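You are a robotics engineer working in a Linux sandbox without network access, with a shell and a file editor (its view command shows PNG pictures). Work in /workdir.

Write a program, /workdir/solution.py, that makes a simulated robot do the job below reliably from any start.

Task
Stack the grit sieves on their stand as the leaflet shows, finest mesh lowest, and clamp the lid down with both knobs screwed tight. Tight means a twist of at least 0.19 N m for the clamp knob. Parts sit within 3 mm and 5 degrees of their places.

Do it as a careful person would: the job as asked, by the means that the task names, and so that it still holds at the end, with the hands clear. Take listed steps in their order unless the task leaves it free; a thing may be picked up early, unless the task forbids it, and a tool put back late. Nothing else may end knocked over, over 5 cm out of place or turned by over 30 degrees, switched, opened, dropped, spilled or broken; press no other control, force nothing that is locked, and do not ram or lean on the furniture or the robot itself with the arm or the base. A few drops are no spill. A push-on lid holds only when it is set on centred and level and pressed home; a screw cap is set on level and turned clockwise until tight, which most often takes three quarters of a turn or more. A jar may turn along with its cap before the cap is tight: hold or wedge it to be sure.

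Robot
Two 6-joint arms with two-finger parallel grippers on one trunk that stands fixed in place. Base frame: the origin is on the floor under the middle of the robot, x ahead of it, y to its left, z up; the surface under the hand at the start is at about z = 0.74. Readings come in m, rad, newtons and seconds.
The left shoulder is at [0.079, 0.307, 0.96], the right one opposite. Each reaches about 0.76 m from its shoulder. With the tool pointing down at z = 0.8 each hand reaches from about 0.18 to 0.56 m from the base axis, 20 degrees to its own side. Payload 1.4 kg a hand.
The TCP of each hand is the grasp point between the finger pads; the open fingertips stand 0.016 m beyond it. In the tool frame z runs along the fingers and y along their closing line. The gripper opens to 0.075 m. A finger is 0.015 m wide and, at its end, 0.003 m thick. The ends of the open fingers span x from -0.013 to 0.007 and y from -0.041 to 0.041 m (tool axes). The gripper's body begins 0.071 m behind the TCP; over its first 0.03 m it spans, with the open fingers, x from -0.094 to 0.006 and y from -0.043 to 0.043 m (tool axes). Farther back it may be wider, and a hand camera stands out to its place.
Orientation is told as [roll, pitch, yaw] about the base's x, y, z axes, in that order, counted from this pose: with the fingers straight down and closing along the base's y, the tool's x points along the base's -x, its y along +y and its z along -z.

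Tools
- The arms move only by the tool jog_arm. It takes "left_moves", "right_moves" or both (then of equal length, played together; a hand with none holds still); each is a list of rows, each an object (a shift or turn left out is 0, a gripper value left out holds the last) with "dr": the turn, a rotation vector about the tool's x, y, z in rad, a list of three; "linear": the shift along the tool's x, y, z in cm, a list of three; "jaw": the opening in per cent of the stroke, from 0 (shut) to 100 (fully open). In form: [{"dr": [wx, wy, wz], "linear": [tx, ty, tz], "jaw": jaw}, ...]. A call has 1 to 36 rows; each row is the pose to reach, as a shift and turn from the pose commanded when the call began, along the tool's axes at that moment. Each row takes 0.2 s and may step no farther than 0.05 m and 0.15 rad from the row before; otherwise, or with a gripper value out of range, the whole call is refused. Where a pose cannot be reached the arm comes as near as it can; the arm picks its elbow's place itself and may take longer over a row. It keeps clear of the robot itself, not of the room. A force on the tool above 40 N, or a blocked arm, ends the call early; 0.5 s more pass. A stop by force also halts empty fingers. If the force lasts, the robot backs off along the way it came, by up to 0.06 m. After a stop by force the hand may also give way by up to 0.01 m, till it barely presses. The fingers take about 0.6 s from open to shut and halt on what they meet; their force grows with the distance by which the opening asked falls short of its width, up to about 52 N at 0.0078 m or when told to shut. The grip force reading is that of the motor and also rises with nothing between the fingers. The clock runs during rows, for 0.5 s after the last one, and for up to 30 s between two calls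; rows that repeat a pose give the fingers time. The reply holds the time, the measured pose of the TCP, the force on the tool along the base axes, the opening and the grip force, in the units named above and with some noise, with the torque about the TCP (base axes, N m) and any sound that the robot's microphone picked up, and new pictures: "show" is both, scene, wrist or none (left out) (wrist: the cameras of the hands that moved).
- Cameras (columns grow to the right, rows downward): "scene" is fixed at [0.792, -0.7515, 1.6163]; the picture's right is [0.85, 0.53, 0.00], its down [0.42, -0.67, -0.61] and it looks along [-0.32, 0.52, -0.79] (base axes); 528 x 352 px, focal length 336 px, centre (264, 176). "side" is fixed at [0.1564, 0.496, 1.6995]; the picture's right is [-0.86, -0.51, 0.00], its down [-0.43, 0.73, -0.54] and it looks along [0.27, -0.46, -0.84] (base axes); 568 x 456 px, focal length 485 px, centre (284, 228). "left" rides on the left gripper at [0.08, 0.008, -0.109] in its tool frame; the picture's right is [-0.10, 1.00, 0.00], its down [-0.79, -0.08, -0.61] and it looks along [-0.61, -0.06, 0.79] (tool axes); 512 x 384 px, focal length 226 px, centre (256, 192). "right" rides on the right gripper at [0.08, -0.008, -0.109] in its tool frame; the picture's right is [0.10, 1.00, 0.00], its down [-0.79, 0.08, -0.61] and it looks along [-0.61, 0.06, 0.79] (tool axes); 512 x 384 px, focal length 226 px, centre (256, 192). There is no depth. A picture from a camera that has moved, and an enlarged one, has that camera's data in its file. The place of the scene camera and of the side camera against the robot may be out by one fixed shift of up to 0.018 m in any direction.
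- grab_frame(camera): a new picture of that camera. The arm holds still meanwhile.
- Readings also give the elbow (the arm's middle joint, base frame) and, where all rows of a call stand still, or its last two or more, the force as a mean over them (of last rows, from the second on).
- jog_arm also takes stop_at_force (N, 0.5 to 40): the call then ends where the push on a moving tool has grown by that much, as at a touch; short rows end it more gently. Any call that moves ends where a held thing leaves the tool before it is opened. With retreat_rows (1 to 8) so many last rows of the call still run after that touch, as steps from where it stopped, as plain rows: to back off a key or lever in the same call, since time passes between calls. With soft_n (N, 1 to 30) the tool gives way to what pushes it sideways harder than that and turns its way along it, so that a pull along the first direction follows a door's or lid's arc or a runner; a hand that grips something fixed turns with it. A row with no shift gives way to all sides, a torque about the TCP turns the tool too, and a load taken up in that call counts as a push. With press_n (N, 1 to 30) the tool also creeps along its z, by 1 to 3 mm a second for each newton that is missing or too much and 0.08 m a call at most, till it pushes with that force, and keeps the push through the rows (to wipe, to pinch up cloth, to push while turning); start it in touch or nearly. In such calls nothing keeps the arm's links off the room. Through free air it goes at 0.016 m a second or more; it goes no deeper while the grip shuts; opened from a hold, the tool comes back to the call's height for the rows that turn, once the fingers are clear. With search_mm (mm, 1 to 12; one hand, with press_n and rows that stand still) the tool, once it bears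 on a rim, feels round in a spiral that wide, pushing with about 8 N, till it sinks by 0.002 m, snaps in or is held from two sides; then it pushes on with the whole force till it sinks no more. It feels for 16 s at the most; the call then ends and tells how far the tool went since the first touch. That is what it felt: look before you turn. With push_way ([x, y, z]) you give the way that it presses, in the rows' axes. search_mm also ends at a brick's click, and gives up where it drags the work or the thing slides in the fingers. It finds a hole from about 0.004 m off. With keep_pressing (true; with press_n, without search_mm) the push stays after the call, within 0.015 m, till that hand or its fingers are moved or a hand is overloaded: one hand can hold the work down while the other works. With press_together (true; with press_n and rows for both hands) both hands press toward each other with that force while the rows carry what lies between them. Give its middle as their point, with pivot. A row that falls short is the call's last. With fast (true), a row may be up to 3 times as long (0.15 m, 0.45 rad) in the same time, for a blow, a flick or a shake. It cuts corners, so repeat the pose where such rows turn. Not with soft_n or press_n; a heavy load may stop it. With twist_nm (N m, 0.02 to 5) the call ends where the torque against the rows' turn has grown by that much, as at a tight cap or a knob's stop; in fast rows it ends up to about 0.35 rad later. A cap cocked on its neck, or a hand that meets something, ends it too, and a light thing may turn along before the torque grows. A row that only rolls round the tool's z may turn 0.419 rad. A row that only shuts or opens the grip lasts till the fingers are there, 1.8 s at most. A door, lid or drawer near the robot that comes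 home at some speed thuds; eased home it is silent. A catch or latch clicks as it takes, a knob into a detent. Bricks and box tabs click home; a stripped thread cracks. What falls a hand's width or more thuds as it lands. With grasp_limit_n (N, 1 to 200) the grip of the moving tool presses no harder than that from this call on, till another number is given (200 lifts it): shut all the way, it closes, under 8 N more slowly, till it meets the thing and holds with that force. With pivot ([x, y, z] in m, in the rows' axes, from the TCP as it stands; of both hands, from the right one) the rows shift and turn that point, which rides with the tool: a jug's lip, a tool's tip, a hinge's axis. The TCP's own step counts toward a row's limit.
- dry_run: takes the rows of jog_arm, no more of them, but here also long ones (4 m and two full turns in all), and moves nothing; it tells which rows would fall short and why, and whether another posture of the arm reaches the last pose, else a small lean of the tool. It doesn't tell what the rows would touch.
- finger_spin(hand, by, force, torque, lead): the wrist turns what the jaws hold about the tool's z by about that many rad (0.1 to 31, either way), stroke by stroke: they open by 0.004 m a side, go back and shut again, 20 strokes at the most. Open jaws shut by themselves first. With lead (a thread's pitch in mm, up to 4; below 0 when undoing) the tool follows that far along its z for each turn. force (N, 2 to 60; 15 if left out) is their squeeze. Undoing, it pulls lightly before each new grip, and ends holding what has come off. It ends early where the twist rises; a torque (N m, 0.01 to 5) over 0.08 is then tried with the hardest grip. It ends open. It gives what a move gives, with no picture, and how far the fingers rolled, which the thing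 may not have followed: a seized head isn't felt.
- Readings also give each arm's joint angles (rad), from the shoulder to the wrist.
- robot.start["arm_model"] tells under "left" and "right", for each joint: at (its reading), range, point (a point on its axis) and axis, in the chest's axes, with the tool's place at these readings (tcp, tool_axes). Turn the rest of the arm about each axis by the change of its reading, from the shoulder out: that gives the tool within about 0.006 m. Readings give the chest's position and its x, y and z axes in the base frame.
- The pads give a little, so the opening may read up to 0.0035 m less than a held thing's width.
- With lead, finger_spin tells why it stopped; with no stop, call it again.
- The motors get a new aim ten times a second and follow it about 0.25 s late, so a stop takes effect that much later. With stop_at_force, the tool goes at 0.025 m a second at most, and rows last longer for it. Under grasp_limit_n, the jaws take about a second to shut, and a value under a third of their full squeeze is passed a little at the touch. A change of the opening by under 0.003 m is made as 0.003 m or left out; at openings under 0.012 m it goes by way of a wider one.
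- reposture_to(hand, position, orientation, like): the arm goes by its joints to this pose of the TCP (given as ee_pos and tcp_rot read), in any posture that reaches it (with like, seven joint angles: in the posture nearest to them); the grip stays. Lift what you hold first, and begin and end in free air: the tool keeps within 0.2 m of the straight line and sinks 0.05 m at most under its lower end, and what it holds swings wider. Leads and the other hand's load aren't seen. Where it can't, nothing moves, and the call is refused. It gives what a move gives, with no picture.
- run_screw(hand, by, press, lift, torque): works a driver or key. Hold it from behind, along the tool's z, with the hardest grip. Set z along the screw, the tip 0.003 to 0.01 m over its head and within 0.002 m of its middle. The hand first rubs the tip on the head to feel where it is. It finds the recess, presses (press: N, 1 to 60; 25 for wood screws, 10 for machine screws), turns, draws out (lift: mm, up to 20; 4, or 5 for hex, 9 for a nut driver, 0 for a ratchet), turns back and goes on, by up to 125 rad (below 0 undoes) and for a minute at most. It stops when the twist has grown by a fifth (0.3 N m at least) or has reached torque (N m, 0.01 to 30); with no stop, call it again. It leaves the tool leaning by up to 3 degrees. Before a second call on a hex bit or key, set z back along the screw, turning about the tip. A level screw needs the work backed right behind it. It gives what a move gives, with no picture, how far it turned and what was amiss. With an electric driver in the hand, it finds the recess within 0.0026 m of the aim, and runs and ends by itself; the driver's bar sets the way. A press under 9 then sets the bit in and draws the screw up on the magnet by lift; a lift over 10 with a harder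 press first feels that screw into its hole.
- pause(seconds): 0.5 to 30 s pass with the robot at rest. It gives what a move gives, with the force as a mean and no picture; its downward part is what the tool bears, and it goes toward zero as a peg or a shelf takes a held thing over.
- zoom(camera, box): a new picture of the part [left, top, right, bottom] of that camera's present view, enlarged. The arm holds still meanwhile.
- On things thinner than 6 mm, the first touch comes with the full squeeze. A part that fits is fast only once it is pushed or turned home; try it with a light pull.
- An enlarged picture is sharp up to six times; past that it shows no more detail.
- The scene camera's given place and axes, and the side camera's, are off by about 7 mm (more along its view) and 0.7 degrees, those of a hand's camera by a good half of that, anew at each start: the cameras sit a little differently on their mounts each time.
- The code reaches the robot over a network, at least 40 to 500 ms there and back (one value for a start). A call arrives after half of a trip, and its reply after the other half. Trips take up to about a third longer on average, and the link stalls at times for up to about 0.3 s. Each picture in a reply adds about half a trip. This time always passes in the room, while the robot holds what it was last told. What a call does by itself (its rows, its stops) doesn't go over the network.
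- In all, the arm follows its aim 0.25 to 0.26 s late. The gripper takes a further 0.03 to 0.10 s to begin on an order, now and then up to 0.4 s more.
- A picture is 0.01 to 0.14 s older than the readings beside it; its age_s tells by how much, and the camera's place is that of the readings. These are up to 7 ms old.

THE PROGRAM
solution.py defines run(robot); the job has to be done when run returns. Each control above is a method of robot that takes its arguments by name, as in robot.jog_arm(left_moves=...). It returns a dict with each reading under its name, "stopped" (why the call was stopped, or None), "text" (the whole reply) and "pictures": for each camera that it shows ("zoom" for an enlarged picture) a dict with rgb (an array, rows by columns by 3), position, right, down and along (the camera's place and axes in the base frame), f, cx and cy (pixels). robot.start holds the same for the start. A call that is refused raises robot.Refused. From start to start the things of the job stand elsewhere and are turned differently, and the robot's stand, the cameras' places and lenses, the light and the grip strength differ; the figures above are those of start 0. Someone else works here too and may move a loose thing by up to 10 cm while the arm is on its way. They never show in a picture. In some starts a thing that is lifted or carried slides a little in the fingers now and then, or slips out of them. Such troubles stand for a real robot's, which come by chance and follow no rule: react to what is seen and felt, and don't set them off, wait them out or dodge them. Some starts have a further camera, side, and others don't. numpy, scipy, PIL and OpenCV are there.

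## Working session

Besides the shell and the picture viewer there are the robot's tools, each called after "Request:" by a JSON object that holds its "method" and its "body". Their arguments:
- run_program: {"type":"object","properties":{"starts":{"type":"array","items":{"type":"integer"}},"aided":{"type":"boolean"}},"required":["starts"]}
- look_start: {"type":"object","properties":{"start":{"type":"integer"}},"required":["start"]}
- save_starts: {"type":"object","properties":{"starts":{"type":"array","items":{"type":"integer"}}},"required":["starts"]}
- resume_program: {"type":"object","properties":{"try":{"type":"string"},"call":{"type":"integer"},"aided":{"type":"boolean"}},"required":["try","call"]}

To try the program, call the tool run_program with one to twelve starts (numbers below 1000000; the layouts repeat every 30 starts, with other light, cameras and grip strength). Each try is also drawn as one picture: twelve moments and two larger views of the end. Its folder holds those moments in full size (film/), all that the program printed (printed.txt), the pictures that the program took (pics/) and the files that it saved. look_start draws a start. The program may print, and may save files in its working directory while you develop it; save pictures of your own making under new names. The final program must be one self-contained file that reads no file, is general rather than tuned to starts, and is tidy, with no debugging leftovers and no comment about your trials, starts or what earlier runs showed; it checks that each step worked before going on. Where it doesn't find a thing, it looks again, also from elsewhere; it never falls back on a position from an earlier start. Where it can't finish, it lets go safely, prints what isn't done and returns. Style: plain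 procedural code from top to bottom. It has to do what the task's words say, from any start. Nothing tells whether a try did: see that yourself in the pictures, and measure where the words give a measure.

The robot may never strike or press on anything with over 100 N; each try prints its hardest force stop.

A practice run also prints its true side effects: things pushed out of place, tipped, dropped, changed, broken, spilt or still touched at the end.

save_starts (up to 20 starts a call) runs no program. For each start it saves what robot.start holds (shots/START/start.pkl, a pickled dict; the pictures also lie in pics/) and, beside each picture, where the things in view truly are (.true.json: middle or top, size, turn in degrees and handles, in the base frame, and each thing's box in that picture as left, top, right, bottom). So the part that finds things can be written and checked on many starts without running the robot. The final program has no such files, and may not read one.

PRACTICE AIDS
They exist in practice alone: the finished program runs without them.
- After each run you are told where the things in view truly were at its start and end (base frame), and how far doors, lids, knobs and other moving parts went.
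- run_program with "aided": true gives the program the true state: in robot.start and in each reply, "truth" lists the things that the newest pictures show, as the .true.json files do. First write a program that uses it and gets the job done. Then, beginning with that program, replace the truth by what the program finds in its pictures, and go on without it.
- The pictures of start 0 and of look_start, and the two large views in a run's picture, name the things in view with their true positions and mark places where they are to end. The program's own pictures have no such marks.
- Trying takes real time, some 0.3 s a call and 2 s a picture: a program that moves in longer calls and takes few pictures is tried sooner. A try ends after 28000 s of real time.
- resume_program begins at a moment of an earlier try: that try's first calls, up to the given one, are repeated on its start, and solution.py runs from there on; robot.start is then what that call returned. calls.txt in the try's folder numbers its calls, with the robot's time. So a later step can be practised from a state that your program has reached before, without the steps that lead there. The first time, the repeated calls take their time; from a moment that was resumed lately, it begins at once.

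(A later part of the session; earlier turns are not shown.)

```bash
cd /workdir && sed -n 800,1270p solution.py
```

```text
                mount(arm.side)[:3, 3] + np.stack([radius * np.cos(bearing), radius * np.sin(bearing), z], -1))


def between(a, b):
    count = int(np.linalg.norm((b - a) * POLAR_SCALE) / 0.006) + 2
    return a + np.outer(np.arange(1, count + 1) / count, b - a)


def route(start, goal, room, wanted, keep_level):
    """Polar waypoints from start to goal with `room` of `wanted` or more, less near a tight end; None if none is found."""
    ends = np.minimum(room(np.array([start, goal])), wanted) - 0.002

    def free_share(a, b):
        u = between(a, b)
        need = [end + 0.15 * np.maximum(np.linalg.norm((u - tip) * POLAR_SCALE, axis=1) - 0.02, 0)
                for end, tip in zip(ends, (start, goal))]
        bad = np.flatnonzero(room(u) < np.minimum(np.minimum(*need), wanted))
        return bad[0] / len(u) if len(bad) else 1.0

    def grow(tree, target):
        near = int(np.argmin(np.linalg.norm((np.array([u for u, _ in tree]) - target) * POLAR_SCALE, axis=1)))
        share = free_share(tree[near][0], target)
        if share > 0:
            tree.append((tree[near][0] + share * (target - tree[near][0]), near))
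        return share

    def branch(tree):
        at, path = len(tree) - 1, []
        while at is not None:
            u, at = tree[at]
            path.append(u)
        return path

    if free_share(start, goal) == 1:
        return [start, goal]
    rng = np.random.default_rng(0)
    trees = [(start, None)], [(goal, None)]
    for turn in range(1500):
        mine, other = trees[turn % 2], trees[1 - turn % 2]
        seed = mine[rng.integers(len(mine))][0] if rng.random() < 0.6 else start + rng.random() * (goal - start)
        spread = rng.choice([0.02, 0.05, 0.1]) / POLAR_SCALE * [1, 1, 1, 1, 0, 0 if keep_level and turn < 700 else 0.5]
        if grow(mine, seed + rng.normal(size=6) * spread) > 0 and grow(other, mine[-1][0]) == 1:
            path = branch(trees[0])[::-1] + branch(trees[1])[1:]
            for _ in range(80):
                i, j = np.sort(rng.integers(len(path) - 1, size=2))
                a, b = (path[k] + rng.random() * (path[k + 1] - path[k]) for k in (i, j))
                if i < j and free_share(a, b) == 1:
                    path = path[:i + 1] + [a, b] + path[j + 1:]
            return path
    return None


def free_way(job, arm, goal):
    """Tool poses, one for each row, that lead to the goal well above the loose parts and around all else; or None."""
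    blocks = fixed_blocks(job, arm) + [block(0.5, 0, TABLE + 0.045, 2)] + [
        b for thing in job.things if thing is not arm.part and not thing.lost and (thing.seated or not on_table(thing.T))
        for b in blocks_of(thing.name, thing.T)]
    load = carry(inv(arm.hold), hull_points(arm.part.name)) if arm.part else np.zeros((0, 3))

    def room(u):
        q = motor_angles(arm, from_polar(arm, u))
        return np.minimum(gap(*body(arm, q, arm.width, load), blocks), 0.25 * joint_room(q))

    for wanted in (0.025, 0.012):
        path = route(polar(arm, tool_pose(arm)), polar(arm, goal), room, wanted, arm.part is not None)
        if path:
            u = np.vstack([path[0]] + [between(a, b) for a, b in zip(path, path[1:])])
            steps = np.diff(u, axis=0)
            rows = np.maximum(np.linalg.norm(steps * POLAR_SCALE, axis=1) / np.clip(room(u[1:]), 0.008, 0.03),
                              abs(np.diff(motor_angles(arm, from_polar(arm, u)), axis=0)).max(1) / 0.15)
            rows = np.r_[0, np.cumsum(np.maximum(rows, np.hypot(abs(steps[:, 0] + steps[:, 3]), abs(steps[:, 4:]).sum(1)) / 0.12))]
            at = np.linspace(0, rows[-1], int(rows[-1]) + 2)[1:]
            return from_polar(arm, np.stack([np.interp(at, rows, column) for column in u.T], -1))
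    return None


# ---------------------------------------------------------------- choosing a grip

def new_grip(tip, opening, width, sink, slack, offsets=((0, 0, 0),)):
    """How a part is held and seated.

    `tip` is the fingertips' height over its foot, `width` the opening when shut on it, `sink` how deep it goes into its
    seat, `slack` how well it has to be lined up for that, and `offsets` are the places to hold it.
    """
    return Record(tip=tip, opening=opening, width=width, sink=sink, slack=slack, offsets=np.array(offsets))


PAD = np.array([-0.003, 0, 0.009])
HEADINGS, SKEWS = np.radians(np.arange(0, 360, 7.5)), range(-30, 31, 6)
WALL = (0, -0.0406, 0), (0, 0.0406, 0)
GRIPS = {'pan': new_grip(0.021, 0.022, 0.003, 0.007, 0.0008, WALL),
         'frame': new_grip(0.023, 0.022, 0.003, SPIGOT, 0.0007, WALL),
         'collar': new_grip(0.031, 0.022, 0.003, SPIGOT, 0.0007, WALL),
         'insert': new_grip(0.012, 0.03, 0.014, 0.028, 0.0005),
         'lid': new_grip(0.016, 0.04, 0.026, SPIGOT, 0.0007),
         'knob': new_grip(0.004, 0.04, 0.0256, 0.0055, 0.0004),
         'point': new_grip(0.003, 0.0, 0.0, 0.0, 0.0),
         'bar': new_grip(0.003, 0.048, 0.024, 0.025, 0.0004, [(x / 1000, 0, 0) for x in (-85, -60, -40, -20, 0, 20, 40)])}


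def grip_of(name):
    return GRIPS[name.split()[-1]]


def holds_for(name):
    """The tool's pose in the part's frame for each way to grip it, save those that show the bar end-on to the camera."""
    pitch = np.radians([a for a in range(0, 86, 5) if name != 'bar' or not 50 < a < 65])[:, None]
    R = tool_rotation(0, pitch)
    pad = grip_of(name).offsets + UP * (grip_of(name).tip + 0.007 * np.cos(pitch) + 0.008 * np.sin(pitch))[..., None]
    return pose(R, pad - R @ PAD).reshape(-1, 4, 4)


def rise_at(name, T):
    """How far above T the hand comes and goes."""
    return max(grip_of(name).sink + 0.015, 0.026, TABLE + 0.07 - T[2, 3])


def rate(job, arm, thing, T, holds, skews=(0,)):
    """How easily the arm holds the thing at T, for each hold and each heading, and the tool's poses.

    With `skews` the fingers may come down askew on the bar, which turns into line as they shut.
    """
    name = thing.name
    turns = HEADINGS if shape_of(name).round else np.array([0, np.pi])
    square = (T @ upright(0, 0, 0, turns))[:, None] @ holds[:, None, None]
    R = rot(2, np.radians(skews)) @ square[..., :3, :3]
    tools = pose(R, square[..., :3, 3] + (square[..., :3, :3] - R) @ PAD)
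    q = motor_angles(arm, np.array([tools, shifted(tools, T[:3, 2] * rise_at(name, T))]))
    room = joint_room(q).min(0)
    ease, near = np.full(room.shape, -np.inf), room > 0.03
    if near.any():
        table = block(0.5, 0, TABLE, 2)
        others, hosts = fixed_blocks(job, arm), [table] + blocks_of(name, T)
        for b in blocks_around(job, thing):
            (hosts if is_under(b, T) else others).append(b)
        centres, radii = body(arm, q[:, near], grip_of(name).opening)
        hand = 2 * len(FINGER_BALLS)
        clear = np.minimum(gap(centres, radii, others).min(0), gap(centres[0, :, hand:], radii[hand:], hosts))
        clear[gap(centres[0, :, :hand], radii[:hand], [table]) < -0.001] = 0
        if len(skews) > 1:
            turned_to = (tools @ inv(holds)[:, None, None])[near]
            swept = hull_points(name) @ np.swapaxes(turned_to[:, :3, :3], 1, 2) + turned_to[:, None, :3, 3]
            clear[(gap(swept, 0.002, others) < 0) & (np.broadcast_to(skews, near.shape)[near] != 0)] = 0
        ease[near] = np.where(clear > 0.003, np.minimum(np.minimum(room[near] / 0.25, clear / 0.02), 1), -np.inf)
    dislike = 0.2 * np.arccos(-holds[:, 2, 2]) + 3 * abs(holds[:, 0, 3] + 0.015) * (name == 'bar')
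    askew = np.outer(np.where(holds[:, 0, 3] < -0.08, 0.06, 0.008), np.abs(skews))
    ease -= (dislike[:, None] + askew)[:, None] + 0.05 * abs(q[0, ..., 5])
    return ease.reshape(len(holds), -1), tools.reshape(len(holds), -1, 4, 4)


def rests(job, thing):
    """Free places where the thing can be put down for a new grip."""
    yaws = [0] if shape_of(thing.name).round else np.radians(np.arange(0, 180, 15))
    blocks = blocks_around(job, thing)
    places = [upright(x, y, TABLE, yaw) for x in np.arange(0.28, 0.57, 0.04) for y in np.arange(-0.4, 0.41, 0.05)
              if cv2.pointPolygonTest(job.area, (float(x), float(y)), True) > -0.005 for yaw in yaws]
    places = [T for T in places if gap(carry(T, hull_points(thing.name)), 0, blocks) > 0.014]
    for lid in job.things:
        if lid.name == 'lid' and thing.name == 'bar':
            places += [upright(*lid.T[:2, 3], lid.T[2, 3] + SHAPES['lid'].height, yaw_of(job.stand.T) + yaw) for yaw in yaws[2:-1]]
    return places


def next_move(job, thing, goal, failed):
    """The arm, its hold, the tool's pose at the pick and the place to go to, which is the goal or a rest on the way; or None.

    Holds like those of the `failed` moves are the less liked.
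    """
    holds = holds_for(thing.name)

    def best_headings(T, skews=(0,)):
        ease, tools = (np.concatenate(part) for part in zip(*[rate(job, arm, thing, T, holds, skews) for arm in job.arms]))
        return ease.max(1), tools[np.arange(len(ease)), ease.argmax(1)]

    here, tools = best_headings(thing.T, SKEWS if thing.name == 'bar' and on_table(thing.T) else (0,))
    for move in failed:
        unlike = np.linalg.norm((holds - move.hold)[:, :3] * [4, 0, 0, 30], axis=(1, 2))
        here -= 0.2 * np.concatenate([np.exp(-unlike ** 2) * (arm is move.arm) for arm in job.arms])
    places = [goal]
    if np.minimum(here, best_headings(goal)[0]).max() < 0.25:
        places += rests(job, thing)
    ease = np.array([best_headings(T)[0] for T in places])
    onward, totals = np.where(np.arange(len(places)) == 0, 1.0, -np.inf), []
    for stops in range(3):
        eases = np.broadcast_arrays(here, ease, onward[:, None])
        totals.append(np.min(eases, 0) + 0.1 * np.sum(eases, 0) - 0.4 * stops)
        onward = np.minimum(ease, np.minimum(ease, onward[:, None]).max(0)).max(1)
    if np.max(totals) == -np.inf:
        return None
    _, place, way = np.unravel_index(np.argmax(totals), np.shape(totals))
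    return Record(arm=job.arms[way // len(holds)], hold=holds[way % len(holds)], tool=tools[way], place=places[place])


def best_drag(job, bar):
    """The arm and the tool's first and last pose to draw one end of the bar round to where it can be gripped."""
    rest = Record(**{**vars(job), 'things': [thing for thing in job.things if thing is not bar]})
    blocks = blocks_around(job, bar)
    point, holds, drags = Record(name='point'), holds_for('point'), [Record(merit=-np.inf)]
    for end, turn in product((-1, 1), np.radians([-40, -30, -20, -12, 12, 20, 30, 40])):
        after = nudged(bar.T, np.r_[0, 0, 0, turn * UP], carry(bar.T, np.array([-0.09 * end, 0, 0])))
        if gap(carry(after, hull_points('bar')), 0.008, blocks) > 0:
            gain = max(rate(job, arm, bar, after, holds_for('bar'), SKEWS)[0].max() for arm in job.arms)
            first, last = (upright(*carry(T, end * np.array([0.082, -np.sign(turn) * aside, 0]))[:2])
                           for T, aside in ((bar.T, 0.035), (after, 0.022)))
            for arm in job.arms:
                (ease, tools), (last_ease, last_tools) = rate(job, arm, point, first, holds), rate(rest, arm, point, last, holds)
                both = np.minimum(ease.max(1), last_ease.max(1))
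                k = both.argmax()
                drags.append(Record(arm=arm, first=tools[k, ease[k].argmax()], last=last_tools[k, last_ease[k].argmax()],
                                    merit=min(both[k], 0.3) + max(gain, -1)))
    return max(drags, key=lambda way: way.merit)


# ---------------------------------------------------------------- moving and looking

def jog(job, arm, angles, jaw=None, **options):
    """Send the arm through readings of its joints, as shifts from where it is; returns why it was stopped, if it was."""
    grip = {} if jaw is None else {'jaw': 100 * jaw / STROKE}
    base = arm.q
    for first in range(0, len(angles), 36):
        batch = np.array(angles[first:first + 36])
        rows = [{'dr': logm(step[:3, :3]).tolist(), 'linear': (100 * step[:3, 3]).tolist(), **grip}
                for step in inv(reading_pose(arm, base)) @ reading_pose(arm, batch)]
        try:
            reply = job.robot.jog_arm(**{arm.hand + '_moves': rows}, **options)
        except job.robot.Refused as refusal:
            return str(refusal)
        base, reached = batch[-1], joints(arm.side, inv(mount(arm.side)) @ read_pose(reply, arm.hand))
        for q in [q for q in batch if not reply['stopped'] and abs(q[0] - base[0]) > 0.01] + [reached]:
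            note_angles(arm, q)
        arm.width, arm.force, arm.torque = (reply[arm.hand + key] for key in ('_grip_width', '_force', '_torque'))
        arm.parked = False
        if arm.part and arm.width < 0.4 * grip_of(arm.part.name).width:
            print(f'The {arm.part.name} slipped out of the fingers.')
            move_spot(job, arm.part, upright(*held_pose(arm)[:2, 3]))
            arm.part.lost, arm.part = True, None
            return 'the part has left the fingers'
        miss = inv(reading_pose(arm, base)) @ reading_pose(arm, reached)
        if reply['stopped'] or np.linalg.norm(miss[:3, 3]) > 0.02 or np.linalg.norm(logm(miss[:3, :3])) > 0.08:
            return reply['stopped'] or 'the arm fell short'
    return None


def follow(job, arm, poses, jaw=None, **options):
    """Take the true tool through the poses, making up for the play of the first joint."""
    q = motor_angles(arm, np.array(poses))
    play, bearing = arm.play, arm.q[0]
    for row in q:
        if abs(row[0] - bearing) > 0.0004:
            play, bearing = -np.sign(row[0] - bearing) * PLAY, row[0]
        row[0] += arm.play - play
    return jog(job, arm, q, jaw, **options)


def straight(job, arm, goal, step=0.01, dwell=2, **options):
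    """Move the tool along a line and stay at its end for `dwell` rows."""
    start = tool_pose(arm)
    change = np.r_[goal[:3, 3] - start[:3, 3], logm(goal[:3, :3] @ start[:3, :3].T)]
    count = int(max(np.linalg.norm(change[:3]) / step, np.linalg.norm(change[3:]) / 0.08)) + 1
    shares = np.minimum(np.arange(1, count + dwell + 1) / count, 1)
    return follow(job, arm, [nudged(start, share * change, start[:3, 3]) for share in shares], **options)


def settle(job, arm, goal):
    """Move the tool to a pose close by, again if friction leaves it off; returns why it was stopped, if it was."""
    for tries in range(4):
        stopped = straight(job, arm, goal, step=0.006, dwell=3)
        if stopped or np.linalg.norm((tool_pose(arm) - goal)[:2, 3]) < 0.0004 + 0.0002 * tries:
            break
    return stopped


def set_jaw(job, arm, opening):
    return jog(job, arm, [arm.q] * 4, opening)


def perch(arm, outward, radius, z, pitch, twist=0):
    """A tool pose from its bearing and heading in degrees toward the arm's own side."""
    return from_polar(arm, np.array([-arm.side * np.radians(outward), radius, z - 0.96, -arm.side * np.radians(twist), 0,
                                     np.radians(pitch)]))


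def travel(job, arm, goal, jaw=None):
    """Go to the pose by a free way, with the other arm out of the way; returns whether it got there."""
    for other in job.arms:
        if other is not arm and not park(job, other):
            return False
    return go(job, arm, goal, jaw)


def go(job, arm, goal, jaw=None):
    way = free_way(job, arm, goal) if joint_room(motor_angles(arm, goal)) > 0 else None
    return way is not None and not follow(job, arm, [*way, goal, goal], jaw)


def park(job, arm):
    if not arm.parked:
        arm.parked = go(job, arm, perch(arm, 45, 0.22, 1.04, 15))
    return arm.parked


def shoot(job, arm, box):
    """An enlarged picture from the hand's camera, the mean of up to three if they are grainy, with the state of the arm."""
    takes = []
    for _ in range(3):
        picture = dict(job.robot.zoom(camera=arm.hand, box=[int(edge) for edge in box])['pictures']['zoom'])
        takes.append(picture['rgb'])
        picture['rgb'] = np.mean(takes, 0).round().astype(np.uint8)
        if grain_of(*gradients(np.float32(picture['rgb']))) < 0.014:
            break
    note_angles(arm, joints(arm.side, inv(mount(arm.side)) @ picture_pose(picture) @ inv(arm.lens.T)))
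    return Record(picture=picture, arm=arm, q=arm.q, play=arm.play, opening=arm.width + 0.002 * (arm.part is not None))


def view_of(shot):
    view = Record(**vars(make_view(shot.picture, shot.arm.eye)), arm=shot.arm, q=shot.q, play=shot.play)
    hide_gripper(view, shot.opening)
    return view


def look(job, arm, points=None):
    """A view from the hand's camera: enlarged to take in the points, else whole."""
    corner, span = np.zeros(2), arm.lens.size
    if points is not None:
        uv = np.clip(pixels(arm.lens, carry(inv(tool_pose(arm) @ arm.eye), points)), 0, arm.lens.size)
        span = span * np.clip(((uv.max(0) - uv.min(0) + 28) / span).max(), 0.25, 1)
        corner = np.clip((uv.max(0) + uv.min(0) - span) / 2, 0, arm.lens.size - span)
    return view_of(shoot(job, arm, np.r_[corner, corner + span]))


def covers_for(job, view, but):
    """The shapes and poses, in the camera's frame, of the things near the hand that may hide others."""
    arm, camera = view.arm, camera_of(view)
    covers = [(shape_of(thing.name), inv(camera) @ thing.T) for thing in job.things
              if thing is not but and thing is not arm.part and thing.name != 'leaflet' and not thing.lost
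              and np.linalg.norm(thing.T[:2, 3] - camera[:2, 3]) < 0.3]
    return covers + ([(shape_of(arm.part.name), inv(camera) @ held_pose(arm))] if arm.part and arm.part is not but else [])


def sight(job, view, thing, T, across, along, turn, piece=None, **options):
    """The fit of a thing, or a piece of it, that should be near T, with its pose in the room as `world`; None if unseen."""
    camera, shape = camera_of(view), piece or shape_of(thing.name)
    fit = locate(view, shape, inv(camera) @ T, across, along, turn, covers_for(job, view, thing), **options)
    if fit:
        fit.world, fit.view = camera @ fit.T, view
    return fit if fit and fit.score > 0.25 else None


# ---------------------------------------------------------------- surveying the table

ROUND_PARTS = ['pan', 'collar', 'lid', 'knob', 'knob'] + 4 * ['frame'] + [c + ' insert' for c in ('red', 'yellow', 'green', 'blue')]
LOOKOUTS = ((35, 0.36, 1.04, 18, 0), (15, 0.36, 1.04, 22, -45), (0, 0.45, 1.04, 32, 0), (-20, 0.36, 1.04, 22, 45),
            (-40, 0.36, 1.04, 20, 0), (-25, 0.2, 1.03, 6, 0), (20, 0.2, 1.03, 6, 0))
MORE_LOOKOUTS = ((55, 0.3, 1.04, 12, 0), (25, 0.44, 1.04, 30, 10), (0, 0.3, 1.04, 12, 0), (-25, 0.44, 1.04, 30, -10),
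                 (-55, 0.28, 1.04, 12, 0), (-10, 0.3, 1.04, 13, -70), (0, 0.3, 1.04, 13, 70), (-30, 0.2, 1.03, 10, 40),
                 (-3, 0.2, 1.03, 6, 0), (45, 0.2, 1.03, 10, -40), (45, 0.24, 1.03, 6, -40))
HALVES = (0, 0, 272, 204), (240, 0, 512, 204)
LEANS = [expm([tilt * np.cos(a), tilt * np.sin(a), 0]) for tilt, count in ((0, 1), (0.25, 6), (0.5, 10), (0.75, 12))
         for a in np.arange(count) * 2 * np.pi / count]
YAWS = rot(2, np.radians(np.arange(0, 180, 6)))


def find_eye(job, arm):
    """Measure where the camera sits on the tool from the open fingers in its picture, if they stand out well enough."""
    view = make_view(shoot(job, arm, (156, 125, 356, 275)).picture, arm.lens.T)
    fit = locate(view, OPEN_FINGERS, inv(arm.lens.T), 0.003, 0.008, 0.006)
    if fit and fit.score > 0.55:
        arm.eye = inv(fit.T)


def look_around(job, arm, lookouts):
    """The pictures from the lookouts that the arm can reach, each with the round parts found in it."""
    shots = []
    for lookout in lookouts:
        if travel(job, arm, perch(arm, *lookout)):
            if arm.eye is arm.lens.T:
                find_eye(job, arm)
            shots += [shoot(job, arm, box) for box in HALVES]
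    arm.wood = table_tint(map(view_of, shots) if shots else [look(job, arm)])
    for shot in shots:
        shot.found = find_round(view_of(shot), sorted(set(ROUND_PARTS)))
    return shots


def build_map(job, shots):
    """Find the things in the survey's pictures and calibrate the arms by them; returns the names that are missing."""
    job.sightings = []
    for shot in shots:
        for name, fit in shot.found:
            add_sighting(job, shot, name, fit)
    gather(job, ROUND_PARTS, 0.06)
    calibrate(job, (60, 30, 15, 8, 4))
    job.things = gather(job, ROUND_PARTS, 0.015)
    calibrate(job)
    for name in ('stand', 'bar', 'leaflet'):
        T = find_flat(map(view_of, shots), name)
        if T is not None:
            thing = new_spot(name, T)
            for shot in shots:
                fit = locate(view_of(shot), SHAPES[name], inv(camera_of(shot)) @ T, 0.004, 0.004, 0.025)
                if fit and fit.share > 0.35 and fit.score > 0.3:
                    add_sighting(job, shot, name, fit, thing)
            job.things += [thing] if job.sightings and job.sightings[-1].spot is thing else []
    calibrate(job)
    missing = ROUND_PARTS + ['stand', 'bar', 'leaflet']
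    for thing in job.things:
        if sum(s.score for s in job.sightings if s.spot is thing) > 0.5:
            missing.remove(thing.name)
    return missing


def survey(job):
    """Look over the table with both hands, again from other places if something is missing; returns what still is."""
    for arm in job.arms:
        go(job, arm, perch(arm, -np.degrees(arm.q[0]), 0.22, 1.03, 12), STROKE)
    shots = []
    for lookouts in (LOOKOUTS, MORE_LOOKOUTS):
        for arm in job.arms:
            shots += look_around(job, arm, lookouts)
        missing = build_map(job, shots)
        if not missing:
            break
    names = [thing.name for thing in job.things]
    missing = [name for name in missing if name != 'leaflet' and names.count(name) < max(ROUND_PARTS.count(name), 1)]
    if not missing:
        job.stand = job.things[names.index('stand')]
        job.area = cv2.convexHull(np.float32([thing.T[:2, 3] for thing in job.things if thing.name != 'leaflet']))
        job.sides = [block(0.6, y, TABLE + 0.14, 0, (0.4, 0.5)) for y in (job.area[..., 1].min() - 0.64, job.area[..., 1].max() + 0.64)]
    return missing


def scan(job, view):
    """Bring the map up to date with the loose parts that a wide view shows on the table."""
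    camera = camera_of(view)
    unseen = [t for t in job.things if not t.seated and (t.lost or on_table(t.T))]
    names = sorted({thing.name for thing in unseen})
    found = find_round(view, [name for name in names if name != 'bar'])
    T = find_flat([view], 'bar') if 'bar' in names else None
    fit = T is not None and locate(view, SHAPES['bar'], inv(camera) @ T, 0.004, 0.004, 0.04)
    if fit and fit.score > 0.5 and fit.share > 0.6:
        found.append(('bar', fit))
    found = [(name, fit) for name, fit in found if np.linalg.norm(fit.T[:3, 3]) < view.f / 600]

    def distance(thing, T):
        return np.linalg.norm((T - thing.T)[:2, 3])

    def is_still_at(thing, T, doubt):
        return not thing.lost and distance(thing, T) < doubt and (thing.name != 'bar' or abs(np.sin(yaw_of(inv(thing.T) @ T))) < 0.05)

    def may_be_at(thing, T, doubt):
        footprint = carry(upright(*T[:2, 3], TABLE + 0.004, yaw_of(T)), 0.8 * hull_points(thing.name))
        return ((thing.lost or distance(thing, T) < 0.12) and abs(T[2, 3] - TABLE) < 0.6 * doubt and tilt_of(T) < 0.1
                and all(other is thing or other.lost or distance(other, T) > min(2 * doubt, 0.04) for other in job.things)
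                and gap(footprint, 0, blocks_around(job, thing)) > 0)

    for test in (is_still_at, may_be_at):
        for name, fit in found:
            T = camera @ fit.T
            owners = [t for t in unseen if t.name == name and test(t, T, 0.003 + 0.04 * np.linalg.norm(fit.T[:3, 3]))]
            if owners:
                thing = min(owners, key=lambda t: (not t.lost, distance(t, T)))
                unseen = [t for t in unseen if t is not thing]
                if test is may_be_at:
                    move_spot(job, thing, upright(*T[:2, 3], TABLE, yaw_of(T)))
                add_sighting(job, view, name, Record(**{**vars(fit), 'T': inv(camera) @ facing(thing, T, thing.T[:3, 0])}), thing)
    calibrate(job)


def find_fallen(job, view, thing, places):
    """The fits of a part that may lie on other things or lean on them: near one of the places, or where its like shows."""
    camera, shape, known = camera_of(view), shape_of(thing.name), covers_for(job, view, thing)
```

```bash
cd /workdir && sed -n 1270,1740p solution.py
```

```text
    camera, shape, known = camera_of(view), shape_of(thing.name), covers_for(job, view, thing)
    twins = [t.T[:3, 3] for t in job.things if t.name == thing.name and not t.lost]

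    def is_new(point):
        return point[2] > TABLE - 0.008 and all(np.hypot(*(point - twin)[:2]) > 0.035 or point[2] > twin[2] + 0.022 for twin in twins)

    places = places + [(camera @ fit.T)[:3, 3] for _, fit in find_round(view, [thing.name] if shape.round else [])]
    places = [near for near in places if is_new(near) and in_sight(view, carry(inv(camera), near[None]), [])[0]
              and np.linalg.norm(near - camera[:3, 3]) < view.f / 700]
    view = Record(**{**vars(view), 'field': view.field.copy()})
    for other, T in known:
        for u, v in pixels(view, seen_edges(view, other, T, known)[0]):
            cv2.circle(view.field, (round(u), round(v)), 4, 0, -1)
    fits = [locate(view, shape, inv(camera) @ pose(R, near), 0.03, 0.02, 0.15)
            for near in places for R in (LEANS if shape.round else YAWS)]
    return [Record(score=fit.score - 0.15 * (thing.name in ('knob', 'bar')), T=camera @ fit.T) for fit in fits
            if fit and fit.share > 0.6 and looks_like(view, thing.name, fit) and is_new((camera @ fit.T)[:3, 3])]


def search(job, thing, arm, goal):
    """Look for a lost part: from where the arm is, then from the lookouts nearest to where it was last, or to its goal."""
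    last = np.r_[thing.T[:2, 3], TABLE + 0.02]
    places, fallen = [last, goal[:3, 3]] if np.linalg.norm(goal[:2, 3] - last[:2]) < 0.06 else [last], []

    def remoteness(entry):
        camera = perch(*entry) @ entry[0].eye
        return np.linalg.norm(carry(inv(camera), last) - [0, -0.1, 0.33])

    lookouts = sorted([(other, *lookout) for other in job.arms for lookout in LOOKOUTS + MORE_LOOKOUTS], key=remoteness)
    for count, entry in enumerate([None] + lookouts):
        if entry and not travel(job, entry[0], perch(*entry), STROKE):
            continue
        for view in [view_of(shoot(job, entry[0], box)) for box in HALVES] if entry else [look(job, arm)]:
            scan(job, view)
            if thing.lost:
                fallen += find_fallen(job, view, thing, places if count < 8 else [])
        best = max(fallen, key=lambda fit: fit.score, default=None)
        if thing.lost and best and best.score > max(0.55 - 0.04 * count, 0.38):
            move_spot(job, thing, best.T)
        if not thing.lost:
            return True
    return False


# ---------------------------------------------------------------- taking and setting down

def outline_of(thing, T):
    return carry(T, hull_points(thing.name))


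def check_hold(job, view):
    """Measure how the part sits in the fingers, where it may have slid or turned; returns whether it was seen."""
    arm = view.arm
    tool, T = tool_pose(arm), held_pose(arm)
    x, y, z = inv(arm.eye)[:3, :3].T
    lever = carry(inv(arm.hold @ arm.eye), shape_of(arm.part.name).middle) - carry(inv(arm.eye), PAD)
    slides = np.array([np.r_[0.004 * x, 0, 0, 0], np.r_[0.004 * z, 0, 0, 0], 0.1 * np.r_[np.cross(y, lever), y]])
    fit = sight(job, view, arm.part, T, 0.002, 0.002, 0.03)
    slid = sight(job, view, arm.part, T, 0.001, 0.001, 0.02, slides=slides)
    if slid and (not fit or slid.score > fit.score + 0.06):
        fit = slid
    if fit:
        arm.hold = inv(facing(arm.part, fit.world, np.cross(tool[:3, 1], UP))) @ tool
    return fit is not None


def back_off(job, arm, rise):
    straight(job, arm, shifted(tool_pose(arm), UP * rise), dwell=1)


def take(job, thing, move):
    """Pick the thing up as planned, coming along its axis; returns whether it is in the hand."""
    arm, grip, name = move.arm, grip_of(thing.name), thing.name
    planned, rise, hover = thing.T, rise_at(name, thing.T), shape_of(name).height - grip.tip + 0.01
    tool, axis, flat = move.tool, planned[:3, 2], on_table(planned)
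    if not travel(job, arm, shifted(tool, axis * rise), grip.opening):
        return False
    if flat:
        before = [other.T for other in job.things]
        scan(job, look(job, arm))
        if any(np.linalg.norm((other.T - T)[:3, 3]) > 0.008 for other, T in zip(job.things, before)):
            return False
    for height in (hover, 0):
        view = look(job, arm, outline_of(thing, thing.T))
        fit = sight(job, view, thing, thing.T, 0.003, 0.003, 0.02 if flat else 0.04)
        if not fit or fit.score < 0.35:
            straight(job, arm, shifted(tool, axis * rise))
            thing.lost = True
            return False
        if flat:
            add_sighting(job, view, name, fit, thing)
            calibrate(job)
        else:
            move_spot(job, thing, fit.world)
        seen = camera_of(view) @ fit.T
        turn = logm(seen[:3, :3] @ planned[:3, :3].T) * (UP if flat else 1)
        tool = nudged(move.tool, np.r_[(seen - planned)[:3, 3], turn], planned[:3, 3])
        if height:
            straight(job, arm, shifted(tool, axis * height))
    blocked_way = straight(job, arm, shifted(tool, axis * hover), dwell=0) or straight(job, arm, tool, stop_at_force=12)
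    if not blocked_way:
        set_jaw(job, arm, 0)
    if not blocked_way and 0.4 * grip.width < arm.width < grip.width + 0.004:
        arm.part, arm.hold = thing, move.hold
    else:
        set_jaw(job, arm, grip.opening)
    straight(job, arm, shifted(tool, axis * rise))
    if arm.part:
        check_hold(job, look(job, arm, outline_of(thing, held_pose(arm))))
    return arm.part is not None


def step_aside(job, arm):
    """The shortest shift of the hand from which the held bar leaves both studs in sight, or None."""
    tool = tool_pose(arm)
    view = Record(f=arm.lens.f, centre=arm.lens.centre, eye=arm.eye, free=np.ones(arm.lens.size[::-1].astype(int), np.float32))
    hide_gripper(view, arm.width)
    tips = carry(job.stand.T, np.vstack([circle(0.007, z, 8) + [x, 0, 0] for x in (-POST, POST) for z in (0.235, STUD_TOP)]))
    shifts = [side * tool[:3, 1] + back * np.cross(UP, tool[:3, 1]) + up * UP
              for side in np.arange(-0.08, 0.081, 0.01) for back in np.arange(-0.02, 0.061, 0.01) for up in (0, 0.02, 0.04)]
    for shift in sorted(shifts, key=np.linalg.norm):
        seen = in_sight(view, carry(inv(shifted(tool, shift) @ arm.eye), tips), [(SHAPES['bar'], inv(arm.hold @ arm.eye))])
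        if seen.all() and joint_room(motor_angles(arm, shifted(tool, 1.25 * shift))) > 0.02:
            return shift
    return None


def see_stand(job, arm, *doubt):
    """The stand's pose as the hand sees it from where it is, or None."""
    view = look(job, arm, carry(job.stand.T, np.array([(x, 0, z) for x in (-0.09, 0.09) for z in (0, STUD_TOP)])))
    fit = sight(job, view, job.stand, job.stand.T, *doubt)
    return fit and fit.world


def see_studs(job, arm):
    """The stand's pose, seen from a little aside because the held bar hides the studs; or None."""
    tool, shift = tool_pose(arm), step_aside(job, arm)
    if shift is not None:
        if not go(job, arm, shifted(tool, 1.25 * shift)) or straight(job, arm, shifted(tool, shift), step=0.004):
            return None
    stand = see_stand(job, arm, 0.003, 0.003, 0.01)
    if stand is not None and shift is not None:
        straight(job, arm, shifted(tool, (stand - job.stand.T)[:3] @ [0, 0, SHOULDER, 1]), step=0.006)
    return stand


def see_host(job, view, host):
    """The pose of what the held part is to sit on, or None. A stud is too thin to show its distance; the map tells that."""
    if view.arm.part.name == 'knob':
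        slides = np.c_[np.diag([0.0004, 0.002, 0.0004]) @ view.arm.eye[:3, :3], np.zeros((3, 3))]
        fit = sight(job, view, host, host.T, 0.0002, 0.0002, 0.001, slides=slides)
    else:
        fit = sight(job, view, host, host.T, 0.003, 0.003, 0.01)
    return fit and fit.world


def line_up(job, arm, aim, host, offset):
    """Bring the held part just above its seat by what the camera shows; returns the pose to lower it to, or None."""
    thing, seat, grip = arm.part, inv(host.T) @ aim, grip_of(arm.part.name)
    clear = grip.sink + 0.004
    seen = see_studs(job, arm) if thing.name == 'bar' else None
    for tries in range(6):
        if not arm.part:
            return None
        view = look(job, arm, np.vstack([outline_of(thing, held_pose(arm)), outline_of(thing, aim)]))
        if not check_hold(job, view):
            return None
        seen = seen if thing.name == 'bar' else see_host(job, view, host)
        if seen is None:
            return None
        aim = upright(*((seen @ seat)[:3, 3] + offset), yaw_of(seen @ seat))
        miss = (held_pose(arm) - aim)[:3, 3] - UP * clear
        if abs(miss[2]) < 0.003 and np.hypot(*miss[:2]) < grip.slack + 0.00015 * tries and tilt_of(held_pose(arm)) < 0.02:
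            break
        if settle(job, arm, shifted(aim, UP * clear) @ arm.hold):
            return None
    return aim


def lower(job, arm, aim):
    """Lower the held part straight down to the height of `aim`; returns whether it got there level.

    A leaning hand gives way forward as it presses, so a part that catches on an edge is drawn back once, to let it slip in.
    """
    stopped = straight(job, arm, shifted(tool_pose(arm), UP * (aim - held_pose(arm))[2, 3] - UP * 0.001), step=0.004, stop_at_force=12)
    if arm.part and not stopped and held_pose(arm)[2, 3] > aim[2, 3] + 0.0025:
        tool = tool_pose(arm)
        back = np.cross(UP, tool[:3, 1])
        follow(job, arm, [shifted(tool, 0.001 * (k * back - UP)) for k in (1, 2, 3, 4, 5, 6, 6, 4, 2, 1, 1, 1)])
    hidden = arm.part and 'insert' in arm.part.name and not on_table(aim)
    if not arm.part or not (hidden or check_hold(job, look(job, arm, outline_of(arm.part, aim)))):
        return False
    return held_pose(arm)[2, 3] < aim[2, 3] + 0.003 and tilt_of(held_pose(arm)) < 0.04


def lean_of(job, arm, limit):
    """The level shift, no longer than `limit`, that takes the held part onto the stand's axis; zero if that isn't seen."""
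    stand, T = see_stand(job, arm, 0.002, 0.001, 0.003), held_pose(arm)
    lean = np.zeros(3) if stand is None else (carry(stand, UP * (T[2, 3] - TABLE)) - T[:3, 3]) * [1, 1, 0]
    return lean * limit / max(np.linalg.norm(lean), limit)


def centre(job, arm):
    """Draw the top of the stack, by the part in the hand, onto the stand's axis: the play of its joints adds up.

    A ring is drawn a little farther back, as the next ring will push it forward. The lid goes round the axis in a shrinking
    spiral, which takes the rings below it along.
    """
    level = shifted(tool_pose(arm), UP * 0.0007)
    if arm.part.name != 'lid':
        back = 0.0006 * ('insert' not in arm.part.name) * np.cross(UP, level[:3, 1])
        settle(job, arm, shifted(level, lean_of(job, arm, 0.002) + back))
        return
    spiral = np.tile(circle(0.0035, 0, 12), (3, 1)) * np.minimum(np.linspace(1.5, 0, 36), 1)[:, None]
    for tries in range(4):
        lean = lean_of(job, arm, 0.003)
        if not arm.part or tries and np.linalg.norm(lean) < 0.0006:
            break
        goal = shifted(level, (tool_pose(arm) - level)[:3, 3] * [1, 1, 0] + lean)
        follow(job, arm, [shifted(goal, step) for step in spiral])


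def is_at(fit, aim):
    return (fit is not None and np.linalg.norm((fit.world - aim)[:2, 3]) < 0.006 and tilt_of(fit.world) < 0.055
            and fit.world[2, 3] < aim[2, 3] + 0.0035)


def check_seat(job, arm, thing, aim):
    """Look at a part that was let go, from higher up if in doubt, and note where it is; returns whether it is at `aim`.

    The ring of an insert blends into its mirror image in the frame, so its peg may vouch for it.
    """
    sunk, fit = 'insert' in thing.name and not on_table(aim), None
    level, clear = tool_pose(arm), rise_at(thing.name, aim)
    for rise in (0.002, clear) if thing.name == 'bar' else (clear, clear + 0.04):
        straight(job, arm, shifted(level, UP * rise), dwell=1)
        view = look(job, arm, outline_of(thing, aim))
        fit = max(filter(None, [fit, sight(job, view, thing, aim, 0.003, 0.003, 0.04)]),
                  key=lambda fit: fit.score + 0.05 * is_at(fit, aim), default=None)
        sure = fit is not None and fit.score > 0.4
        if sure and is_at(fit, aim):
            break
        peg = sight(job, view, thing, aim, 0.003, 0.002, 0.01, SHAPES['peg']) if sunk and not sure else None
        if is_at(peg, aim) and peg.score > 0.38:
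            return True
    if rise < clear:
        back_off(job, arm, clear - rise)
    if not fit:
        thing.lost = True
    elif not is_at(fit, aim):
        move_spot(job, thing, fit.world)
    elif not sunk:
        add_sighting(job, fit.view, thing.name, fit, thing)
        calibrate(job)
    return is_at(fit, aim)


def put(job, arm, place, host=None, ahead=0.0, aside=0.0):
    """Set the held part down at the place, lined up with its host if it has one; returns whether it was let go there."""
    thing, grip, rise = arm.part, grip_of(arm.part.name), rise_at(arm.part.name, place)
    ease, tools = rate(job, arm, thing, place, arm.hold[None])
    if ease.max() == -np.inf or not travel(job, arm, shifted(tools[0, ease.argmax()], UP * rise)):
        return False
    aim = tools[0, ease.argmax()] @ inv(arm.hold)
    if host:
        y, z = tool_pose(arm)[:3, 1:3].T
        aim = line_up(job, arm, aim, host, ahead * np.cross(y, UP) + aside * y - 0.0022 * z * [1, 1, 0] * (thing.name == 'knob'))
    else:
        check_hold(job, look(job, arm, outline_of(thing, held_pose(arm))))
        straight(job, arm, shifted(aim, UP * 0.012) @ arm.hold, stop_at_force=12)
    stages = (0.018, 0) if host and thing.name == 'bar' else (0,)
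    if aim is None or not all(arm.part and lower(job, arm, shifted(aim, UP * stage)) for stage in stages):
        back_off(job, arm, place[2, 3] + rise - held_pose(arm)[2, 3])
        return False
    if host and host is not job.stand:
        centre(job, arm)
        aim = upright(*held_pose(arm)[:2, 3], aim[2, 3])
    arm.part = None
    set_jaw(job, arm, grip.opening)
    move_spot(job, thing, upright(*aim[:2, 3], place[2, 3], yaw_of(aim)))
    thing.seated = check_seat(job, arm, thing, aim) and host is not None
    return True


def put_aside(job, arm):
    """Set the held part down at a free place nearby; returns whether the hand is empty."""
    thing = arm.part
    places = sorted(rests(job, thing), key=lambda T: (not on_table(T), np.linalg.norm((T - held_pose(arm))[:2, 3])))
    for T in [T for T in places if rate(job, arm, thing, T, arm.hold[None])[0].max() > 0][:5]:
        if arm.part:
            put(job, arm, T)
    return arm.part is None


def drag(job, bar):
    """Turn the bar on the table with the fingertips; returns whether there was a way to."""
    way = best_drag(job, bar)
    if way.merit == -np.inf or not travel(job, way.arm, shifted(way.first, UP * 0.07), 0):
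        return False
    if not straight(job, way.arm, way.first, stop_at_force=8):
        straight(job, way.arm, way.last, stop_at_force=8)
    back_off(job, way.arm, 0.07)
    bar.lost = True
    return search(job, bar, way.arm, bar.T)


def let_go(job, arm):
    """Empty the hand: at a free place if one can be reached, else by lowering the part until it touches."""
    if arm.part and not put_aside(job, arm):
        straight(job, arm, shifted(tool_pose(arm), UP * (TABLE - held_pose(arm)[2, 3])), stop_at_force=6)
        arm.part = None
        set_jaw(job, arm, min(arm.width + 0.016, STROKE))
        back_off(job, arm, 0.06)


def bring(job, thing, host, x, z):
    """Seat the thing on its host, at x along the stand and z above the table; returns whether it sits there."""
    arm, failed = job.arms[0], []
    for _ in range(14):
        goal = upright(*carry(host.T, np.array([x, 0, 0]))[:2], TABLE + z, yaw_of(host.T))
        if thing.seated or thing.lost and not search(job, thing, arm, goal):
            break
        move = next_move(job, thing, goal, failed)
        if move is None:
            if thing.name == 'bar' and on_table(thing.T) and drag(job, thing):
                continue
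            break
        arm = move.arm
        if not take(job, thing, move):
            failed += [move] * (not thing.lost)
            continue
        for ahead, aside in (0, 0), (1, 0), (-1, 0), (0, 1), (0, -1), (2, 0), (-2, 0):
            if arm.part:
                put(job, arm, move.place, host if move.place is goal else None,
                    ahead * (0.0025 if thing.name == 'bar' else 0.0014), aside * 0.0012)
        failed += [move] * (arm.part is not None)
        if arm.part and not put_aside(job, arm):
            break
    return thing.seated


# ---------------------------------------------------------------- tightening the knobs

KNOB_SEAT, THREAD, LEAD = 0.233, 0.0075, 0.00125
# The twist aimed at lies well over the 0.19 N m that count as tight, and under what turns the stand on the table.
TIGHT = 0.32


def best_swing(job, knob):
    """The arm, its hold on the knob, and the two headings between which it turns the knob with the most ease."""
    T, holds, swings = upright(*knob.T[:2, 3], TABLE + KNOB_SEAT), holds_for('knob'), []
    for arm in job.arms:
        for hold, ease in zip(holds, rate(job, arm, knob, T, holds)[0]):
            for count in range(4, 13):
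                worst = np.min([np.roll(ease, -k) for k in range(count + 1)], 0)
                swings.append(Record(arm=arm, hold=hold, low=HEADINGS[worst.argmax()], high=HEADINGS[worst.argmax()] + HEADINGS[count],
                                     merit=min(worst.max(), 0.35) + 0.04 * count - 0.7 * np.arccos(-hold[2, 2])))
    return max(swings, key=lambda swing: swing.merit)


def tool_on(swing, place, heading):
    return upright(*place, heading) @ swing.hold


def heading_in(swing):
    middle = (swing.low + swing.high) / 2
    return middle + yaw_of(upright(0, 0, 0, -middle) @ tool_pose(swing.arm) @ inv(swing.hold))


def swing_to(job, swing, place, end, step, **options):
    """Take the hand round the knob's axis to the heading `end`; returns why it was stopped, if it was."""
    start = heading_in(swing)
    headings = np.r_[np.linspace(start, end, int(abs(end - start) / step) + 2)[1:], end, end]
    return follow(job, swing.arm, tool_on(swing, place, headings), **options)


def twist_of(swing):
    """The torque against a clockwise turn, about the knob's axis."""
    return (swing.arm.torque + np.cross(tool_pose(swing.arm)[:3, :3] @ -PAD, swing.arm.force))[2]


def wind(job, swing, place):
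    """Turn the knob clockwise stroke by stroke, in small steps once it bears; returns whether the twist says it is tight."""
    arm, grip = swing.arm, GRIPS['knob']
    bears, idle = False, [0.0]
    for _ in range(int(9 * 2 * np.pi / (swing.high - swing.low))):
        set_jaw(job, arm, 0)
        if abs(arm.width - grip.width) > 0.004:
            return False
        start, twists = heading_in(swing), [0.0]
        if not bears:
            stopped = swing_to(job, swing, place, swing.low, 0.1 if place[2] > TABLE + KNOB_SEAT + 0.002 else 0.06, twist_nm=0.25)
            idle.append(twist_of(swing))
            twists.append(TIGHT if stopped else idle[-1] - np.median(idle))
        for _ in range(int((start - swing.low) / 0.035) * bears):
            tool = tool_pose(arm)
            jog(job, arm, [motor_angles(arm, nudged(tool, np.r_[0, 0, 0, -0.035 * UP], carry(tool, PAD)))] * 3)
            twists.append(twist_of(swing) - max(np.median(idle), 0))
            if np.mean(twists[-2:]) > TIGHT and min(twists[-2:]) > 0.85 * TIGHT:
                print(f'A knob bears a twist of {twists[-1]:.2f} N m.')
                return True
        bears, turn = twists[-1] > 0.15, (start - heading_in(swing)) / (2 * np.pi)
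        place = np.r_[place[:2], max(place[2] - LEAD * turn, TABLE + KNOB_SEAT)]
        jog(job, arm, [arm.q] * 3, grip.opening)
        if swing_to(job, swing, place, swing.high, 0.14):
            return False
    return False


def tighten(job, knob):
    """Screw a knob that rests on its stud down onto the bar; returns whether it is felt to be tight and seen to be down."""
    opening = GRIPS['knob'].opening
    for _ in range(3):
        swing = best_swing(job, knob)
        arm, middle = swing.arm, (swing.low + swing.high) / 2
        if swing.merit == -np.inf or not travel(job, arm, tool_on(swing, knob.T[:3, 3] + UP * 0.026, middle), opening):
            return False
        for height in (0.018, 0):
            fit = sight(job, look(job, arm, outline_of(knob, knob.T)), knob, knob.T, 0.003, 0.003, 0.02)
            if not fit:
                return False
            move_spot(job, knob, upright(*fit.world[:3, 3]))
            straight(job, arm, tool_on(swing, knob.T[:3, 3] + UP * height, middle), stop_at_force=12)
        tight = not swing_to(job, swing, knob.T[:3, 3], swing.high, 0.14) and wind(job, swing, knob.T[:3, 3])
        set_jaw(job, arm, opening)
        back_off(job, arm, 0.026)
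        seat = upright(*knob.T[:2, 3], TABLE + KNOB_SEAT)
        fit = sight(job, look(job, arm, outline_of(knob, seat)), knob, seat, 0.003, 0.003, 0.02)
        if fit:
            move_spot(job, knob, upright(*fit.world[:3, 3]))
            if tight and knob.T[2, 3] < seat[2, 3] + 0.003:
                return True
    return False


# ---------------------------------------------------------------- the job

# Each step: the part, its place along the stand, and the height of its foot above the table.
STEPS = [('pan', 0, BASE)] + [step for level, colour in enumerate(('red', 'yellow', 'green', 'blue')) for step in (
    ('frame', 0, 0.042 + 0.028 * level), (colour + ' insert', 0, 0.05 + 0.028 * level))] + [
    ('collar', 0, 0.154), ('lid', 0, 0.19), ('bar', 0, SHOULDER)] + [('knob', x, KNOB_SEAT + THREAD) for x in (-POST, POST)]


def assemble(job):
    """Do the steps in order; returns what could not be done, or None."""
    missing = survey(job)
    if missing:
        return 'could not find: ' + ', '.join(missing)
    for name, x, z in STEPS:
        thing = min((t for t in job.things if t.name == name and not t.seated),
                    key=lambda t: np.linalg.norm((t.T - job.stand.T)[:2, 3]))
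        rings = [t for t in job.stack if 'insert' not in t.name]
        if not bring(job, thing, job.stand if name in ('pan', 'bar', 'knob') else rings[-1], x, z):
            return 'could not seat the ' + name
        job.stack.append(thing)
    loose = [knob for knob in job.stack if knob.name == 'knob' and not tighten(job, knob)]
    return f'{len(loose)} of the knobs could not be tightened' if loose else None


def run(robot):
    job = Record(robot=robot, arms=[new_arm(robot.start, 'left', -1.0), new_arm(robot.start, 'right', 1.0)],
                 things=[], stack=[], sightings=[], sides=[])
    try:
        trouble = assemble(job)
    except (robot.Refused, ArithmeticError, ValueError) as error:
        trouble = f'stopped by an error ({error})'
    for arm in job.arms:
        let_go(job, arm)
        park(job, arm)
    to_do = ['seat the ' + name for name, _, _ in STEPS[len(job.stack):]] + ['tighten the knobs']
    print(f'Not done, {trouble}. Left to do: {", ".join(to_do)}.' if trouble else 'The sieves are stacked and clamped.')
```

```bash
cd /workdir; ls runs | tail -8; ls runs/*043* | head -30
```

```text
043_start333461
043_start450011
043_start512876
043_start640950
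043_start733187
043_start77104
043_start815308
043_start962765
runs/042_start604397:
calls.txt
film
film.png
pics
printed.txt
solution.py

runs/043_start120025:
calls.txt
film
film.png
pics
printed.txt
solution.py

runs/043_start18733:
calls.txt
film
film.png
pics
printed.txt
solution.py

runs/043_start205519:
calls.txt
film
film.png
pics
printed.txt
```

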